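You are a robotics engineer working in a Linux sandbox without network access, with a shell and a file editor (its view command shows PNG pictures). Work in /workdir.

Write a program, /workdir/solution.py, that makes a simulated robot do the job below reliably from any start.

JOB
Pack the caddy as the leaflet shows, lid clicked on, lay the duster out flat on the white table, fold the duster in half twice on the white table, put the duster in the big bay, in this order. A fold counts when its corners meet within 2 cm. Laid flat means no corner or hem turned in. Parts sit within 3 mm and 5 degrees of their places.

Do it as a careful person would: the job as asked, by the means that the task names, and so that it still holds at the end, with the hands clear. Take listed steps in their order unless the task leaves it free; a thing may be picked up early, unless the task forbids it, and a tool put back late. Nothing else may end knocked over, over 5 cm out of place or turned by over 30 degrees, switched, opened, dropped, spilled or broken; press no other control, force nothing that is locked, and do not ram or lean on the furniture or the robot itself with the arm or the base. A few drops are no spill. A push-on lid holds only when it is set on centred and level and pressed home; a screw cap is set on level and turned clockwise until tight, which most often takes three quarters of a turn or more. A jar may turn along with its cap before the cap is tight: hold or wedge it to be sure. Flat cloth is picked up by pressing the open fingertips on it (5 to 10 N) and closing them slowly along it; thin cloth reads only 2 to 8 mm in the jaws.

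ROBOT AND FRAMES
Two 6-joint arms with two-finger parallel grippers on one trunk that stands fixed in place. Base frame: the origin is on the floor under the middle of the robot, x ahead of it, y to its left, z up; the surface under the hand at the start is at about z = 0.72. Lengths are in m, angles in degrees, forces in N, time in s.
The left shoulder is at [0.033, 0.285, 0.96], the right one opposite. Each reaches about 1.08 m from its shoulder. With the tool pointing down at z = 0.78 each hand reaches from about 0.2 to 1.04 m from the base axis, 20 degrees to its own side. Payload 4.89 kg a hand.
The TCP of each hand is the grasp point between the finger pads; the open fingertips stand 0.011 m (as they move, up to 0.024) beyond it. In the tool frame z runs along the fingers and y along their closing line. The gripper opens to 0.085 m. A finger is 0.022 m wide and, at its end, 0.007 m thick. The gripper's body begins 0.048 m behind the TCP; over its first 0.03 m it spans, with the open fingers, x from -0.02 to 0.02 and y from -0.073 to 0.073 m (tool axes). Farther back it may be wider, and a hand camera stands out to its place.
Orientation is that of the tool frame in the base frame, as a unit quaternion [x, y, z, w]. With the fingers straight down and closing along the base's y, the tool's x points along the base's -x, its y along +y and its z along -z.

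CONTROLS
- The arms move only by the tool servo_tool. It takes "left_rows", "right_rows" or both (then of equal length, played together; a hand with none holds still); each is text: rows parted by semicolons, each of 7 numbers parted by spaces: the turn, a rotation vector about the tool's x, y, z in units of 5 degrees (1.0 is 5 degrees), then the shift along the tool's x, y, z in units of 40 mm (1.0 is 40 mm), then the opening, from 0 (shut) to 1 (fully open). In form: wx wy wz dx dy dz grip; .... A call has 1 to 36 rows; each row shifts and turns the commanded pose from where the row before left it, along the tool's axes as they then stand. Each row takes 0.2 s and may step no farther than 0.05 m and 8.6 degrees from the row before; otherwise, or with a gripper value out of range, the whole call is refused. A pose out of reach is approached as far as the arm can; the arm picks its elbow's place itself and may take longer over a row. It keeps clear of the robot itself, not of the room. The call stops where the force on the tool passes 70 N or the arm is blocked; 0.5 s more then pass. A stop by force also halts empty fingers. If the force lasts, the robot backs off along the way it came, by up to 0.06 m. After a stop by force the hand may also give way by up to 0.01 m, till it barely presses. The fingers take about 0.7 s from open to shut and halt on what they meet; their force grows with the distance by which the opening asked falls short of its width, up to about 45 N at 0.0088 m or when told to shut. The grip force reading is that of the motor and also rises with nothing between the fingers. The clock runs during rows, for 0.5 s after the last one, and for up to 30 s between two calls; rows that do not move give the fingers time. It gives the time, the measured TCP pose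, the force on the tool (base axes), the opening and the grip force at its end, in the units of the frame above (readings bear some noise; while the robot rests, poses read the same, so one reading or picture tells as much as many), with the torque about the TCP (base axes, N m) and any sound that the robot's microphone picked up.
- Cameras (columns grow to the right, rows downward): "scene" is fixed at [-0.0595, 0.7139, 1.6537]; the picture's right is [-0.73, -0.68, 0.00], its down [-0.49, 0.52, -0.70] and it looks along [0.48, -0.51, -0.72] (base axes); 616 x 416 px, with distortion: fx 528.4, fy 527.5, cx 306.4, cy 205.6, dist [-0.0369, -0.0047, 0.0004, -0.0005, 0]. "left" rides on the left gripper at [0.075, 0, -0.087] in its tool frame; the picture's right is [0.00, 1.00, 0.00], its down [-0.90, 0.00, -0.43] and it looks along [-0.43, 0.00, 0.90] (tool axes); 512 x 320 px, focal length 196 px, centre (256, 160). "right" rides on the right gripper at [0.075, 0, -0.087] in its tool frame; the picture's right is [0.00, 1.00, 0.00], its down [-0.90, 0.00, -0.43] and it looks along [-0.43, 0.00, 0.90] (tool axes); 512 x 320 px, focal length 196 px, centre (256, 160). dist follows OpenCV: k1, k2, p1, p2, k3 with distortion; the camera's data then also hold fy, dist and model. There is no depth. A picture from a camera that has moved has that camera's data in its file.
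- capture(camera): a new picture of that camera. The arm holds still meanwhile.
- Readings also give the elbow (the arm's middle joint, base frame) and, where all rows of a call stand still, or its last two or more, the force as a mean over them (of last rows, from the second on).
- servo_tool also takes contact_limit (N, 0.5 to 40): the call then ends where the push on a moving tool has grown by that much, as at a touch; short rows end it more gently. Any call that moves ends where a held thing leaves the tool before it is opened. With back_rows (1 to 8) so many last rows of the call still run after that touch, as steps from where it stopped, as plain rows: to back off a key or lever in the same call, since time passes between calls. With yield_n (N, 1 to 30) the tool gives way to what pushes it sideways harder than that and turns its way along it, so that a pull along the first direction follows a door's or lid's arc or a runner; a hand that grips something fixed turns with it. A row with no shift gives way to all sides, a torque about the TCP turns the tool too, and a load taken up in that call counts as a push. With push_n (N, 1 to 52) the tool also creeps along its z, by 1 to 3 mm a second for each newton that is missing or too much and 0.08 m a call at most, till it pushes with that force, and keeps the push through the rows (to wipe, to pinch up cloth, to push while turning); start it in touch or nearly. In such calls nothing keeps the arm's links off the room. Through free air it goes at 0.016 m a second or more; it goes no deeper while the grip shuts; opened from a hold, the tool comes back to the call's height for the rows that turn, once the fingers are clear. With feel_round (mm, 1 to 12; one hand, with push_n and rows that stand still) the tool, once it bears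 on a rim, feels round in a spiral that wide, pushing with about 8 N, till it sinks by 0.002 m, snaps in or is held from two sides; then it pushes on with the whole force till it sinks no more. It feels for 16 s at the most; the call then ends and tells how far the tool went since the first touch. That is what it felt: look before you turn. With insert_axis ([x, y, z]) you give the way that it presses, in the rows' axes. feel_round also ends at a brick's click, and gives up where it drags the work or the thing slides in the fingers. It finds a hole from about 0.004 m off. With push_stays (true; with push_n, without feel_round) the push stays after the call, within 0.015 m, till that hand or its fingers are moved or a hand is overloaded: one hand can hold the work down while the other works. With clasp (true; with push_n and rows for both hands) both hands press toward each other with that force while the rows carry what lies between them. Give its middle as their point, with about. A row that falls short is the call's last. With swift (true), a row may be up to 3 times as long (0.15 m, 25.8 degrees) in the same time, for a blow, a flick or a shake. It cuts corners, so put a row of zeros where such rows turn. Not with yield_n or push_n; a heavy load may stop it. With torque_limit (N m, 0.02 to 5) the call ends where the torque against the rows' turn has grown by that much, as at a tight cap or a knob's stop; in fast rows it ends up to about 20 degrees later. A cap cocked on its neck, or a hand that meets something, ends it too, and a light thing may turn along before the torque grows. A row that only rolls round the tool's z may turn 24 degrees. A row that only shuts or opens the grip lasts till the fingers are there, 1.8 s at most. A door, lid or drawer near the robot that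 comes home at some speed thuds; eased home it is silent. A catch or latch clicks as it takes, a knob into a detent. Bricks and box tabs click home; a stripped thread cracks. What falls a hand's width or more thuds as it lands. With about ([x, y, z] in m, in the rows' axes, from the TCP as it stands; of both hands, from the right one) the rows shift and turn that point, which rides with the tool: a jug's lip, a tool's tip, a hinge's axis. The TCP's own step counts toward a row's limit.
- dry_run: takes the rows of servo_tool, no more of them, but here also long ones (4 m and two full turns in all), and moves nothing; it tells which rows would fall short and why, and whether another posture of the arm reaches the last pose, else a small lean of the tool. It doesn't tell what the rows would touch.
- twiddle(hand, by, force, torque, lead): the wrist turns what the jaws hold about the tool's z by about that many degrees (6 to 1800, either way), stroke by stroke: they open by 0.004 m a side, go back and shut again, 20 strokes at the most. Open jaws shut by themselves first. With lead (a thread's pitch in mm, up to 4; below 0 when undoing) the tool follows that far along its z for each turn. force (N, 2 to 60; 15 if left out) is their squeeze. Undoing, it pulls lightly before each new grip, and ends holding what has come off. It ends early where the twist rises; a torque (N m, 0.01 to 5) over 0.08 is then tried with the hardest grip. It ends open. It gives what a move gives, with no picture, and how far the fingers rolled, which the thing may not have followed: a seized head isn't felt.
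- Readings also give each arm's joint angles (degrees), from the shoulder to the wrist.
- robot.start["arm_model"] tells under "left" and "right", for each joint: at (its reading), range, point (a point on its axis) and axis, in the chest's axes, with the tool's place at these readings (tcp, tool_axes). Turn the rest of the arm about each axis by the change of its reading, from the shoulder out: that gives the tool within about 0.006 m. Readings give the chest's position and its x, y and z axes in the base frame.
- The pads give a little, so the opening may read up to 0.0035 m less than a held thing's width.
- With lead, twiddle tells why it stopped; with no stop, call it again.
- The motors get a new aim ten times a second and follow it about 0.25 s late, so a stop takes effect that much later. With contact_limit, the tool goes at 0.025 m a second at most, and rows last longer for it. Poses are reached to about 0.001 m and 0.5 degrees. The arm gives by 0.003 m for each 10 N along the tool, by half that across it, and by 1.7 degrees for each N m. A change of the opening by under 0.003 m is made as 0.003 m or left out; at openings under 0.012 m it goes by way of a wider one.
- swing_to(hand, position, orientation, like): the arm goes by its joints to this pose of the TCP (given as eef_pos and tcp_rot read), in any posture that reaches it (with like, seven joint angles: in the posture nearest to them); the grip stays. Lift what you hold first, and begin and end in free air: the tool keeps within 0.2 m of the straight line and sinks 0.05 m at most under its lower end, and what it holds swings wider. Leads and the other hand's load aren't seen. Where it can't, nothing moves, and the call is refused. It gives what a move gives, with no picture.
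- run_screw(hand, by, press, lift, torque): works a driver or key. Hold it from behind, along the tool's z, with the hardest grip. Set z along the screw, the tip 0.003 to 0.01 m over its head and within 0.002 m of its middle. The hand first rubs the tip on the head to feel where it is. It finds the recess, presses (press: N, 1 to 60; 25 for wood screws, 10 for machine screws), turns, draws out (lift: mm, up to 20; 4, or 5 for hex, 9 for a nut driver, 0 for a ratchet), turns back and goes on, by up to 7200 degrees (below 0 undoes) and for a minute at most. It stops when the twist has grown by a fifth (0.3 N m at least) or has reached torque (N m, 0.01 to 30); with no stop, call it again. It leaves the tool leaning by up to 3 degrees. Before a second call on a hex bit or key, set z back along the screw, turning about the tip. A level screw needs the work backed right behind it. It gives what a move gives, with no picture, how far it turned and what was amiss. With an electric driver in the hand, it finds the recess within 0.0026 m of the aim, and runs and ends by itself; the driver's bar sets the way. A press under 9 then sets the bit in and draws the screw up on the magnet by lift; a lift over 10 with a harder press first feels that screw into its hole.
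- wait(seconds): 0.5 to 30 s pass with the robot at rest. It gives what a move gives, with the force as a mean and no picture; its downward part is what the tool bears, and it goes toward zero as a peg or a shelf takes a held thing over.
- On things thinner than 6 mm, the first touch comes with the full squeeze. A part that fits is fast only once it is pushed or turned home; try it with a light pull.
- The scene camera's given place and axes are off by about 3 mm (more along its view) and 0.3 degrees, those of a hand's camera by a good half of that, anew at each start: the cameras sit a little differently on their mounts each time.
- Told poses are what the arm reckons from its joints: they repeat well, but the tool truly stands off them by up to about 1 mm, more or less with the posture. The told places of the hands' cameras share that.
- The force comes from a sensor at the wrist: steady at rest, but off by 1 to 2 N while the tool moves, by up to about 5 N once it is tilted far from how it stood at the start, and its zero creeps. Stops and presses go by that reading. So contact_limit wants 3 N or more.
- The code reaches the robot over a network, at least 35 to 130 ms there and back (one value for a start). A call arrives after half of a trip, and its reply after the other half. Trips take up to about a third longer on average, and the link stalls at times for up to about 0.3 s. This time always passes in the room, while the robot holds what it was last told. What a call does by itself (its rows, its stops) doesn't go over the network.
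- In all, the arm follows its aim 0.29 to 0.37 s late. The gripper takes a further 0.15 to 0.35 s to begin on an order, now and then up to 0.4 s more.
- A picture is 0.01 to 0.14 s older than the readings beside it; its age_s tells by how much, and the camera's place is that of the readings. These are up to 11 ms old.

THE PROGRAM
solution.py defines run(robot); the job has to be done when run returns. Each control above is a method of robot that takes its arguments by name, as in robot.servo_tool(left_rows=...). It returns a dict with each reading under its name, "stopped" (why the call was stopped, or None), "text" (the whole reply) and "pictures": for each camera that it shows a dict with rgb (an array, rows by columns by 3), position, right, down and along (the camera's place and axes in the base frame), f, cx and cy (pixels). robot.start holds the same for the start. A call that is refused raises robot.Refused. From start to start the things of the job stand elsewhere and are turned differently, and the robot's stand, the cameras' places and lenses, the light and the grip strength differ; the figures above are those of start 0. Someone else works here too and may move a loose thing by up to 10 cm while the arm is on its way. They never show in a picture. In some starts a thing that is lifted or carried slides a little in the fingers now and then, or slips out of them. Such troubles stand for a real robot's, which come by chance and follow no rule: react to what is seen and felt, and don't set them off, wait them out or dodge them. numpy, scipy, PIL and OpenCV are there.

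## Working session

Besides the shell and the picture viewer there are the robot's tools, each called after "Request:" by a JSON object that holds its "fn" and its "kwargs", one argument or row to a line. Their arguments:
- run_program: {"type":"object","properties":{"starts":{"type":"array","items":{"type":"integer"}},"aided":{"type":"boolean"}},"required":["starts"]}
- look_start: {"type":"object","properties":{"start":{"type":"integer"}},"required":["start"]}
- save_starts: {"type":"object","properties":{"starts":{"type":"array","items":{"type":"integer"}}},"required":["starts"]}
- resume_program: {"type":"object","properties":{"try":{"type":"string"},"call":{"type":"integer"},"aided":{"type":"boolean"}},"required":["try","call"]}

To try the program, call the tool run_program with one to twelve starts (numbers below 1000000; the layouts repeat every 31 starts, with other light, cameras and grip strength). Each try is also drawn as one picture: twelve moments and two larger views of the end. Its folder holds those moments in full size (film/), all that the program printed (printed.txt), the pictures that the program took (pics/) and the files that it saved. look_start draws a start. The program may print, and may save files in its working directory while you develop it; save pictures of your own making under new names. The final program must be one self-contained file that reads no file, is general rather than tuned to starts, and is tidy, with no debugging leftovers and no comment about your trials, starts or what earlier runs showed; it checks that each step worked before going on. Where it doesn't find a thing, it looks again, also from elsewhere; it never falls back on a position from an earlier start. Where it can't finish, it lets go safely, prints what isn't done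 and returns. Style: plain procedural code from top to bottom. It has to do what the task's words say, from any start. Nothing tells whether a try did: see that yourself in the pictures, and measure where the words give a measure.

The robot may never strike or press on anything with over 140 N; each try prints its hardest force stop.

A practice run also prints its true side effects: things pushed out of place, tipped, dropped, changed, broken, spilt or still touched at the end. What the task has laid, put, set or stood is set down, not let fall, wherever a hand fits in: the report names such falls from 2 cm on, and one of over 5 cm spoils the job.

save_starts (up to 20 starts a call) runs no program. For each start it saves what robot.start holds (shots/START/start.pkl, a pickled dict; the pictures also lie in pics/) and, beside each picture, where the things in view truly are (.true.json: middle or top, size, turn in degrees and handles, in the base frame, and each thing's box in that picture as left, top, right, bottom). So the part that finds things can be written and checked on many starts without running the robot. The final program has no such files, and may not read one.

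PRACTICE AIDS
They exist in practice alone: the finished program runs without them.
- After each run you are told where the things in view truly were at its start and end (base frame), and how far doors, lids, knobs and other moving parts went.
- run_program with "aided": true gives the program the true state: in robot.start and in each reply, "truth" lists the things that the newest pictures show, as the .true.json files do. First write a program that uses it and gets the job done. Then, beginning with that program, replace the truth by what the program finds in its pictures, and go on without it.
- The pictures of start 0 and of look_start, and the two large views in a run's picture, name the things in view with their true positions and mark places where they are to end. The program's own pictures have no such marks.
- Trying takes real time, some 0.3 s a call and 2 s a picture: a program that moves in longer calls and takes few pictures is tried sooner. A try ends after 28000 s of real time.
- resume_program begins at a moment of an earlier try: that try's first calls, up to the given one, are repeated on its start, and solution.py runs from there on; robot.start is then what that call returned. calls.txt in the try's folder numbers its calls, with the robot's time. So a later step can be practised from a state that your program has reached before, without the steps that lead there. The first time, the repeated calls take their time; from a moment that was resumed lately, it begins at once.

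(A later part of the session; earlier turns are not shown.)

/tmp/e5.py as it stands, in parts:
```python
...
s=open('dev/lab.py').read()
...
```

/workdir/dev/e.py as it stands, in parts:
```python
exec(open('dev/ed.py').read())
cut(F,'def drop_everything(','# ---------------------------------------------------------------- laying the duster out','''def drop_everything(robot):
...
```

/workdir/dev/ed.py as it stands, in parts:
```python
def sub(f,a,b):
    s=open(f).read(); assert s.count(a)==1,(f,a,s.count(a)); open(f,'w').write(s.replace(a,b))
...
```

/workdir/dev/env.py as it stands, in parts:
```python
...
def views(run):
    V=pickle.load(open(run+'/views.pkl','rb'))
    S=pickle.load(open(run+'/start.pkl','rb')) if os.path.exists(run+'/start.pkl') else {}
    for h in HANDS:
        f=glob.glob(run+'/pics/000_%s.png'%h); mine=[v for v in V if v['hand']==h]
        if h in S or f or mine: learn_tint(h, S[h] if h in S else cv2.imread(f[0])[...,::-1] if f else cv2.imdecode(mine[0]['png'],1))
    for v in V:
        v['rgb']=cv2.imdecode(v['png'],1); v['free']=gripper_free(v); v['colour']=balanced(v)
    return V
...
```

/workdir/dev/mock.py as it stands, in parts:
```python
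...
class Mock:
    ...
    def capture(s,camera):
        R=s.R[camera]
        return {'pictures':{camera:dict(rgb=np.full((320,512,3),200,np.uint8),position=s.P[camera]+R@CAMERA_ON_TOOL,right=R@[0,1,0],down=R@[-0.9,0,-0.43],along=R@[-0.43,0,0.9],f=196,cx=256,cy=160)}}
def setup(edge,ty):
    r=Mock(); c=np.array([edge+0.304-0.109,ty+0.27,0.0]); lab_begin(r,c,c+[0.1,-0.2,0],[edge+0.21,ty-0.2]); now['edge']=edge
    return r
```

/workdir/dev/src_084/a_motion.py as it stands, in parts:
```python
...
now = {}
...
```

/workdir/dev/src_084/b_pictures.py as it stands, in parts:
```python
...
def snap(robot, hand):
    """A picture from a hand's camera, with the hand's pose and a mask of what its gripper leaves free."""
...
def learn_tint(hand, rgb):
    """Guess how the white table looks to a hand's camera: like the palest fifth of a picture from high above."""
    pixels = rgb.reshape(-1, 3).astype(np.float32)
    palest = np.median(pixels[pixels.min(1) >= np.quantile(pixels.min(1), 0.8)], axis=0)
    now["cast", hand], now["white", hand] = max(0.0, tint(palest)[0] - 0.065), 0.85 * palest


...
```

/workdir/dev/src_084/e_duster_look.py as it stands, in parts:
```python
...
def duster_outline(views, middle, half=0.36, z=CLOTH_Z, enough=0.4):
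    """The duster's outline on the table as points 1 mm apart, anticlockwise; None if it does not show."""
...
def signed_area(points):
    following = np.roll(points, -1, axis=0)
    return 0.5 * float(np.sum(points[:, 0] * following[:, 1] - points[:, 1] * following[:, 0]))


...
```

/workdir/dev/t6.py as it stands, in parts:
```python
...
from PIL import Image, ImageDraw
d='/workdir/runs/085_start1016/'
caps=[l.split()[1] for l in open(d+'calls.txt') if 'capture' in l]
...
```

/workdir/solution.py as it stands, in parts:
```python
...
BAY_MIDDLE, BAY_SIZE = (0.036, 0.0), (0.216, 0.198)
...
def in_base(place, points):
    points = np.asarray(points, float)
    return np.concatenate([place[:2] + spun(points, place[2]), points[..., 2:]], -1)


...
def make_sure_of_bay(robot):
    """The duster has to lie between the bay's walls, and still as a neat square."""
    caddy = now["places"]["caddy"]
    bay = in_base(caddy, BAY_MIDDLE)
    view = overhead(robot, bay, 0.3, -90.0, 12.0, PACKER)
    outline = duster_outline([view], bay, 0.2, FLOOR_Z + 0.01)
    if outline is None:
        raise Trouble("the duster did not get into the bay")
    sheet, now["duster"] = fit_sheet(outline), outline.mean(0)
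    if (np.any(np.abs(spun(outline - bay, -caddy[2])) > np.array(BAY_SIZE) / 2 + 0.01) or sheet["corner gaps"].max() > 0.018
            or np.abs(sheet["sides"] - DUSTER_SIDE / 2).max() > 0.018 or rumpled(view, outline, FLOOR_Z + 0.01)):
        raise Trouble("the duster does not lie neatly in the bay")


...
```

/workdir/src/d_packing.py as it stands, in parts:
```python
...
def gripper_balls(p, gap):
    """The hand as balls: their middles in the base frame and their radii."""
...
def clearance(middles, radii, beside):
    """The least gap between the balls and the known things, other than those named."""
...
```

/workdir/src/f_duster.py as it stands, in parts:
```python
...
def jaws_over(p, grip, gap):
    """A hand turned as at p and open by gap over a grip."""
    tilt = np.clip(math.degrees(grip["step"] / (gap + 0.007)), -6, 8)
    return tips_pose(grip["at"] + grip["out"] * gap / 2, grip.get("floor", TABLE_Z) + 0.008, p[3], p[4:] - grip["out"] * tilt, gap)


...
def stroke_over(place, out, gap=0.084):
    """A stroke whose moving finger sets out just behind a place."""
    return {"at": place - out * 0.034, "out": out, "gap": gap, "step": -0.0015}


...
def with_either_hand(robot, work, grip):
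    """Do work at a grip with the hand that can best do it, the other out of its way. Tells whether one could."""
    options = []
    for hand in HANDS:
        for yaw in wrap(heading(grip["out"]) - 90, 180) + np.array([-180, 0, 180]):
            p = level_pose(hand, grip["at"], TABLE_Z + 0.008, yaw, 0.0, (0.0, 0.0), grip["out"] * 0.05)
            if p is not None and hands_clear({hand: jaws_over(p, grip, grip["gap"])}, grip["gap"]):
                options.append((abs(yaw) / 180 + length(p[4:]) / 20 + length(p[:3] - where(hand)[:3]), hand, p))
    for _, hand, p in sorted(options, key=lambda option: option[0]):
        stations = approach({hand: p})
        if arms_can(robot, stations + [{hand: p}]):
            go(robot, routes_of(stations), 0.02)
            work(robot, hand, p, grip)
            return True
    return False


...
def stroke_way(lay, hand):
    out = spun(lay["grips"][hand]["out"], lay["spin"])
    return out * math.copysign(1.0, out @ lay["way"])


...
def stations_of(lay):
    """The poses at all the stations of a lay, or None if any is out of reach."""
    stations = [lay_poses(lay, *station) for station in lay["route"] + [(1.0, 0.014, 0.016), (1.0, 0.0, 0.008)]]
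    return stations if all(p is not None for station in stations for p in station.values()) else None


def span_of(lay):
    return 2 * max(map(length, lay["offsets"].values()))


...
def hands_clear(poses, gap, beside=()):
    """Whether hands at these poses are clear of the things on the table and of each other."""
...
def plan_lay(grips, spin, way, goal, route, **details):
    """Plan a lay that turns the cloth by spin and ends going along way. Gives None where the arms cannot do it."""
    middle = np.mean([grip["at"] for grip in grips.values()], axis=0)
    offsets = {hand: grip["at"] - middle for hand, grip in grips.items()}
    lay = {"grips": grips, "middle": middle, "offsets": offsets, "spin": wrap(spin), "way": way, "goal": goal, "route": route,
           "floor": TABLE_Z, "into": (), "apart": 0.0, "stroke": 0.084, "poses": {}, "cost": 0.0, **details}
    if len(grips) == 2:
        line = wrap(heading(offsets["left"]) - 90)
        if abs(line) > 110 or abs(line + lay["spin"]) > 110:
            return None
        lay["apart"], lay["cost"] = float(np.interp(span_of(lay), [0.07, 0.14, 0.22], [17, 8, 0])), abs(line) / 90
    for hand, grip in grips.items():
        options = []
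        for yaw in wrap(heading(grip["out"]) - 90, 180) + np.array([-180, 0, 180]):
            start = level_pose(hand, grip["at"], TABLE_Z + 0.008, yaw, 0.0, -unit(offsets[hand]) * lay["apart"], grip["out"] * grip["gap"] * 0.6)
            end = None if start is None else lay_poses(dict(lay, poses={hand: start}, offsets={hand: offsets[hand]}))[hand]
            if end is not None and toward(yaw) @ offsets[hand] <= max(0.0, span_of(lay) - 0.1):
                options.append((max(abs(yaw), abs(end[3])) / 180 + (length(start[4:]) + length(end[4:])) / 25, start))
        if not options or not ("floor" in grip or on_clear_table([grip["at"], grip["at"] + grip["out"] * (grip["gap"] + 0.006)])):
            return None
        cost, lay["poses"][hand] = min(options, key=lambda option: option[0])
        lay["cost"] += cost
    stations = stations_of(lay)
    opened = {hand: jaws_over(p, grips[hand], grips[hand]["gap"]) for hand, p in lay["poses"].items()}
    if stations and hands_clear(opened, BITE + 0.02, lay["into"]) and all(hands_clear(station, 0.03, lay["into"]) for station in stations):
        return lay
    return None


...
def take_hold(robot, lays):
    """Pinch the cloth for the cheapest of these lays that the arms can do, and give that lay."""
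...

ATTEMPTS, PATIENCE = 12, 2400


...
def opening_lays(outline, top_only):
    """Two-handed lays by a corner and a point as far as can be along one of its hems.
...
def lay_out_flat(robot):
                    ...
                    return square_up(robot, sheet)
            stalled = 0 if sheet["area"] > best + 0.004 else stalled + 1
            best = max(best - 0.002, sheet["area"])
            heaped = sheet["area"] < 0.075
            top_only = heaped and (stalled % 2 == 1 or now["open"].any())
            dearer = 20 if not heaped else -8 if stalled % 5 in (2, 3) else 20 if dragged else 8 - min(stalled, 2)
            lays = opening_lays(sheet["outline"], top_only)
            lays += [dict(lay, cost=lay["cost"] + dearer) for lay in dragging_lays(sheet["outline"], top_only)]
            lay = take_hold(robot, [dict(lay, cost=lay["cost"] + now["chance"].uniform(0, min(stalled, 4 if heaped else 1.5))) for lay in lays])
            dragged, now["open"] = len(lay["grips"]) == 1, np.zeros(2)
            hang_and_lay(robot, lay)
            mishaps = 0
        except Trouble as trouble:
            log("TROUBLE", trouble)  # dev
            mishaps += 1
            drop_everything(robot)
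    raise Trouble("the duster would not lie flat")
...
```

View /workdir/dev/m.png

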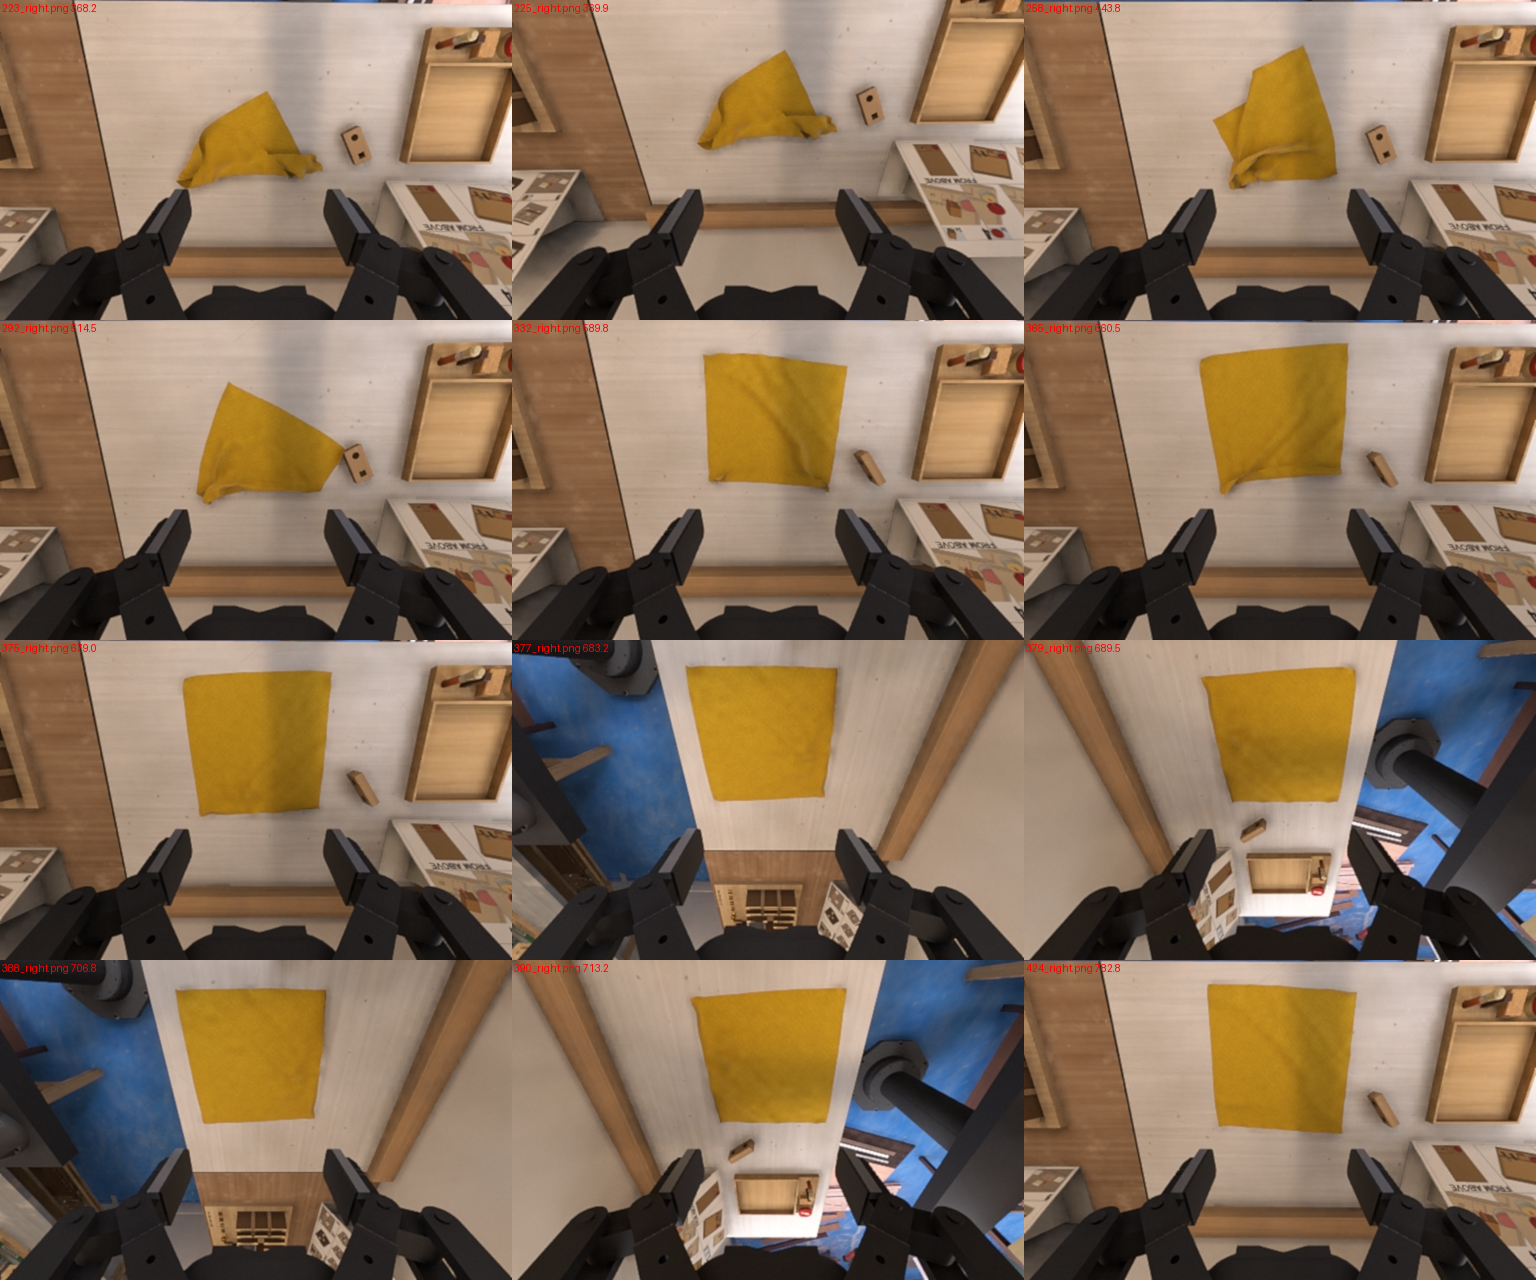

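```bash
cd /workdir; cp -r src dev/src_085; cat > dev/t7.py <<'EOF'
from mock import *
from PIL import Image
def load(run,f,hand='right'):
    d='/workdir/runs/%s/pics/'%run; j=json.load(open(d+f+'.json'))
    learn_tint(hand,np.array(Image.open(d+'000_%s.png'%hand).convert('RGB')))
    v={k:(np.array(x) if isinstance(x,list) else x) for k,x in j.items()}; v['rgb']=np.array(Image.open(d+f+'.png').convert('RGB'))
    r.capture=lambda camera:{'pictures':{camera:v}}
    return snap(r,hand)
r=setup(0.513,-0.06); now['places']['holder']=np.array([0.817,-0.019,29.0]); now['spot']=now['duster']=np.array([0.725,-0.285]); now['rest']['left']=[0.713,0.29]
for f in ('225_right','258_right','292_right','332_right'):
    view=load('085_start1016',f); o=duster_outline([view],now['spot'],0.45)
    print(f,round(signed_area(o)/0.33**2,2),o.min(0).round(3),o.max(0).round(3))
    lays=sorted(opening_lays(o,False),key=lambda l:l['cost'])
    for l in lays[:6]:
        room=min(clearance(*gripper_balls(jaws_over(p,l['grips'][h],g),g),()) for h,p in l['poses'].items() for g in (l['grips'][h]['gap'],0.0))
        end=min(clearance(*gripper_balls(jaws_over(p,stroke_over(p[:2],stroke_way(l,h)),g),g),()) for h,p in stations_of(l)[-1].items() for g in (0.084,0.013))
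        print('  ',round(l['cost'],1),l['grips']['left']['at'].round(3),l['grips']['left']['out'].round(1),l['poses']['left'][3:].round(),'room',round(room,3),'stations',round(min(clearance(*gripper_balls(p,0.03),()) for s in stations_of(l) for p in s.values()),3),'end',round(end,3),l['whole'],round(span_of(l),3))
EOF
cd dev; python3 t7.py; python3 -c "
from PIL import Image
Image.open('/workdir/runs/085_start1016/film/07_562s.png').crop((200,110,420,290)).resize((880,720),Image.LANCZOS).save('m.png')"
```

```text
225_right 0.43 [ 0.696 -0.478] [ 0.938 -0.099]
   5.8 [ 0.855 -0.116] [1.  0.2] [-81.   4. -25.] room 0.05 stations 0.139 end 0.118 True 0.318
258_right 0.62 [ 0.6   -0.434] [ 0.941 -0.125]
   3.5 [ 0.621 -0.247] [-0.3  1. ] [18.  0.  0.] room 0.071 stations 0.145 end 0.126 True 0.289
   4.5 [ 0.662 -0.242] [-0.3  1. ] [18.  0.  0.] room 0.069 stations 0.159 end 0.141 False 0.238
   5.9 [ 0.835 -0.156] [0.9 0.4] [-67.  10. -23.] room 0.042 stations 0.152 end 0.13 False 0.251
   8.1 [ 0.86  -0.148] [0.9 0.4] [-67.  10. -23.] room 0.048 stations 0.155 end 0.131 False 0.228
292_right 0.61 [ 0.636 -0.427] [ 0.928 -0.054]
   0.2 [ 0.809 -0.079] [-0.9  0.5] [61.  0.  0.] room 0.008 stations 0.048 end 0.035 True 0.293
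   2.0 [ 0.809 -0.079] [-0.9  0.5] [61.  0.  0.] room 0.008 stations 0.048 end 0.035 True 0.293
   2.2 [ 0.809 -0.079] [-0.9  0.5] [61.  0.  0.] room 0.007 stations 0.048 end 0.035 True 0.293
   4.0 [ 0.809 -0.079] [-0.9  0.5] [61.  0.  0.] room 0.007 stations 0.048 end 0.035 True 0.293
   6.7 [ 0.822 -0.104] [1.  0.3] [-75.   4. -14.] room 0.038 stations 0.141 end 0.12 False 0.299
332_right 0.83 [ 0.576 -0.422] [ 0.885 -0.095]
   0.9 [ 0.635 -0.111] [-1.   0.1] [86.  0.  0.] room 0.131 stations 0.05 end 0.037 True 0.29
   1.4 [ 0.635 -0.111] [-1.   0.1] [86.  0.  0.] room 0.131 stations 0.05 end 0.037 True 0.29
   3.4 [ 0.635 -0.111] [-1.   0.1] [86.  0.  0.] room 0.131 stations 0.05 end 0.037 True 0.29
   3.9 [ 0.635 -0.111] [-1.   0.1] [86.  0.  0.] room 0.131 stations 0.05 end 0.037 True 0.29
   6.1 [ 0.622 -0.141] [0.1 1. ] [-4.  1. -0.] room 0.039 stations 0.168 end 0.149 False 0.208
   6.7 [ 0.652 -0.143] [0.1 1. ] [-4.  1. -0.] room 0.054 stations 0.168 end 0.149 False 0.207
```

View /workdir/dev/m.png

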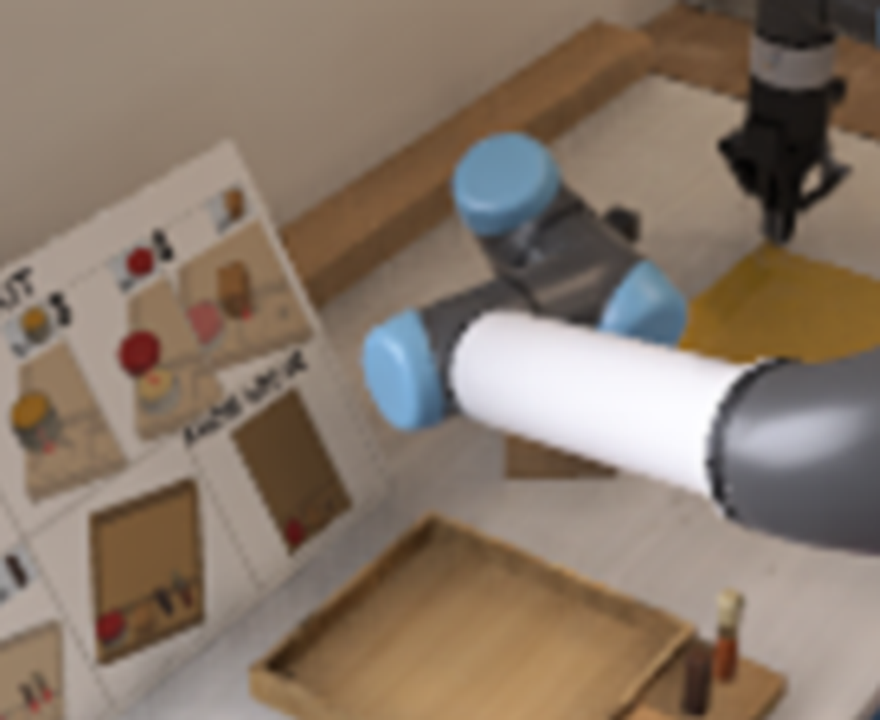

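```bash
cd /workdir; python3 - <<'EOF'
exec(open('dev/ed.py').read())
sub(F,'''all(hands_clear(station, 0.03, lay["into"]) for station in stations):
        return lay
''','''all(hands_clear(station, 0.03, lay["into"]) for station in stations):
        return dict(lay, room=min(clearance(*gripper_balls(p, grips[hand]["gap"]), lay["into"]) for hand, p in opened.items()))
''')
sub(F,'''            lay = take_hold(robot, [dict(lay, cost=lay["cost"] + now["chance"].uniform(0, min(stalled''','''            lays = [dict(lay, cost=lay["cost"] + max(0.0, ELBOW_ROOM - lay["room"]) / 0.002) for lay in lays]
            lay = take_hold(robot, [dict(lay, cost=lay["cost"] + now["chance"].uniform(0, min(stalled''')
sub(F,"ATTEMPTS, PATIENCE = 12, 2400\n","ATTEMPTS, PATIENCE = 12, 6000\nELBOW_ROOM = 0.025  # a grip that comes nearer than this to the things on the table is a last choice\n")
sub(G,'''    """The duster has to lie between the bay's walls, and still as a neat square."""
    caddy = now["places"]["caddy"]
    bay = in_base(caddy, BAY_MIDDLE)
''','''    """The duster has to lie between the bay's walls, and still as a neat square.

    Layers that have slid apart notch its corners; while there is ample time to do it over, only the least notch passes."""
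    caddy = now["places"]["caddy"]
    bay, notch = in_base(caddy, BAY_MIDDLE), 0.007 if now["clock"] < PATIENCE / 2 else 0.0115
''')
sub(G,'''sheet["corner gaps"].max() > 0.018''','''sheet["corner gaps"].max() > notch''')
EOF
sed -i 's/ELBOW_ROOM/SAFE_ROOM/' src/f_duster.py
python3 dev/build.py final; python3 dev/names.py; diff dev/final_085.py solution.py
cat > dev/t8.py <<'EOF'
import glob, json, numpy as np
from PIL import Image
from mock import Mock, setup, now as dev_now
S={}; exec(compile(open('/workdir/solution.py').read(),'solution.py','exec'),S)
def robot_with(run,f,hand,edge,ty):
    r=setup(edge,ty); S['now'].clear(); S['now'].update(dev_now)
    d='/workdir/runs/%s/pics/'%run; f=f or sorted(glob.glob(d+'*_left.png'),key=lambda n:int(n.split('/')[-1].split('_')[0]))[-1][len(d):-4]
    S['learn_tint'](hand,np.array(Image.open(d+'000_%s.png'%hand).convert('RGB')))
    v={k:(np.array(x) if isinstance(x,list) else x) for k,x in json.load(open(d+f+'.json')).items()}; v['rgb']=np.array(Image.open(d+f+'.png').convert('RGB'))
    r.capture=lambda camera:{'pictures':{camera:v}}
    return r
CAD={1000:(0.658,0.36,9.5),1001:(0.56,0.258,13.9),1002:(0.559,0.26,16.4),1003:(0.558,0.259,18.6),1005:(0.508,0.21,13.5),1006:(0.608,0.21,11.2),1007:(0.608,0.26,13),1008:(0.707,0.257,11.7),1009:(0.708,0.306,10.4),1010:(0.659,0.26,22),1011:(0.758,0.31,16.3),
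1012:(0.71,0.359,8.8),1013:(0.709,0.31,19.3),1014:(0.659,0.36,13.1),1015:(0.71,0.308,14.5),1016:(0.709,0.209,17.9),1017:(0.558,0.36,21.7),1018:(0.559,0.259,9.2),1019:(0.608,0.21,33.9),1020:(0.659,0.409,6.8),1021:(0.558,0.26,17.1),1022:(0.709,0.259,15.4)}
for s,(x,y,true) in sorted(CAD.items(),key=lambda i:i[1][2]):
    r=robot_with('%s_start%d'%('084' if s<1012 else '085',s),None,'left',x-0.195,y-0.27)
    try: S['make_sure_of_bay'](r); res='pass'
    except S['Trouble'] as t: res='REDO'
    print(s,true,res,end='; ')
print()
class Stop(Exception): pass
def chosen(robot,lay): raise Stop(lay)
S['hang_and_lay']=chosen; S['press_evenly']=lambda robot,hand,p,grip:grip
for f in ('225_right','258_right','292_right'):
    r=robot_with('085_start1016',f,'right',0.513,-0.06); n=S['now']
    n['places']['holder']=np.array([0.817,-0.019,29.0]); n['spot']=n['duster']=np.array([0.725,-0.285]); n['rest']['left']=[0.713,0.29]
    try: S['lay_out_flat'](r)
    except Stop as s: print(f,'room',round(s.args[0]['room'],3),list(s.args[0]['grips']))
r=robot_with('085_start1016','424_right','right',0.513,-0.06); n['places']['holder']=np.array([0.817,-0.019,29.0]); n['spot']=n['duster']=np.array([0.725,-0.285])
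sheet=dict(S['fit_sheet'](S['look_at_duster'](r)),heights=np.zeros(4))
print('folding lays',len(S['folding_lays'](sheet,1,0.049)))
try: S['lift_to_spot'](r,np.array([0.744,0.21]))
except Stop as s: print('lift from the bay planned, room',round(s.args[0]['room'],3))
EOF
cd dev; python3 t8.py; cd ..; grep -n -i "start [0-9]\|trial\|# dev\|debug\|TRUTH\|open(" solution.py
```

```text
undefined {}
unused ['run']
1614c1614
<         return lay
---
>         return dict(lay, room=min(clearance(*gripper_balls(p, grips[hand]["gap"]), lay["into"]) for hand, p in opened.items()))
1707c1707,1708
< ATTEMPTS, PATIENCE = 12, 2400
---
> ATTEMPTS, PATIENCE = 12, 6000
> SAFE_ROOM = 0.025  # a grip that comes nearer than this to the things on the table is a last choice
1911a1913
>             lays = [dict(lay, cost=lay["cost"] + max(0.0, SAFE_ROOM - lay["room"]) / 0.002) for lay in lays]
2370c2372,2374
<     """The duster has to lie between the bay's walls, and still as a neat square."""
---
>     """The duster has to lie between the bay's walls, and still as a neat square.
> 
>     Layers that have slid apart notch its corners; while there is ample time to do it over, only the least notch passes."""
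2372c2376
<     bay = in_base(caddy, BAY_MIDDLE)
---
>     bay, notch = in_base(caddy, BAY_MIDDLE), 0.007 if now["clock"] < PATIENCE / 2 else 0.0115
2378c2382
<     if (np.any(np.abs(spun(outline - bay, -caddy[2])) > np.array(BAY_SIZE) / 2 + 0.01) or sheet["corner gaps"].max() > 0.018
---
>     if (np.any(np.abs(spun(outline - bay, -caddy[2])) > np.array(BAY_SIZE) / 2 + 0.01) or sheet["corner gaps"].max() > notch
1020 6.8 pass; 1012 8.8 pass; 1018 9.2 pass; 1000 9.5 pass; 1009 10.4 pass; 1006 11.2 pass; 1008 11.7 pass; 1007 13 pass; 1014 13.1 pass; 1005 13.5 pass; 1001 13.9 pass; 1015 14.5 pass; 1022 15.4 pass; 1011 16.3 pass; 1002 16.4 REDO; 1021 17.1 REDO; 1016 17.9 REDO; 1003 18.6 pass; 1013 19.3 REDO; 1017 21.7 REDO; 1010 22 REDO; 1019 33.9 REDO; 
225_right room 0.05 ['left', 'right']
258_right room 0.071 ['left', 'right']
292_right room 0.258 ['right']
folding lays 12
lift from the bay planned, room 0.08
520:            trial = state.copy()
521:            trial[loose] += step * scale[loose]
522:            return trial
525:            trial = moved(step)
526:            rise = [0, 0, trial[3] - state[3]]
527:            gaps = [((project(remounted(view, trial[4:]), in_base(trial[:3], points + rise)) - pixels) * normals).sum(1)[sharp]
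529:            return np.concatenate(gaps + [0.3 * ((trial - state) / scale)[:4], (trial / scale)[4:]])
730:            trial = lie + size * chance.normal(size=6) * [0.001, 0.001, 0.001, 3.0, 3.0, 3.0] * (chance.random(6) < 0.5)
731:            trial[2] += max(0.0, TABLE_Z - lying(np.vstack(pieces), trial)[:, 2].min())
732:            better = lie_score(views, pieces, trial)[0]
734:                score, lie = better, trial
```

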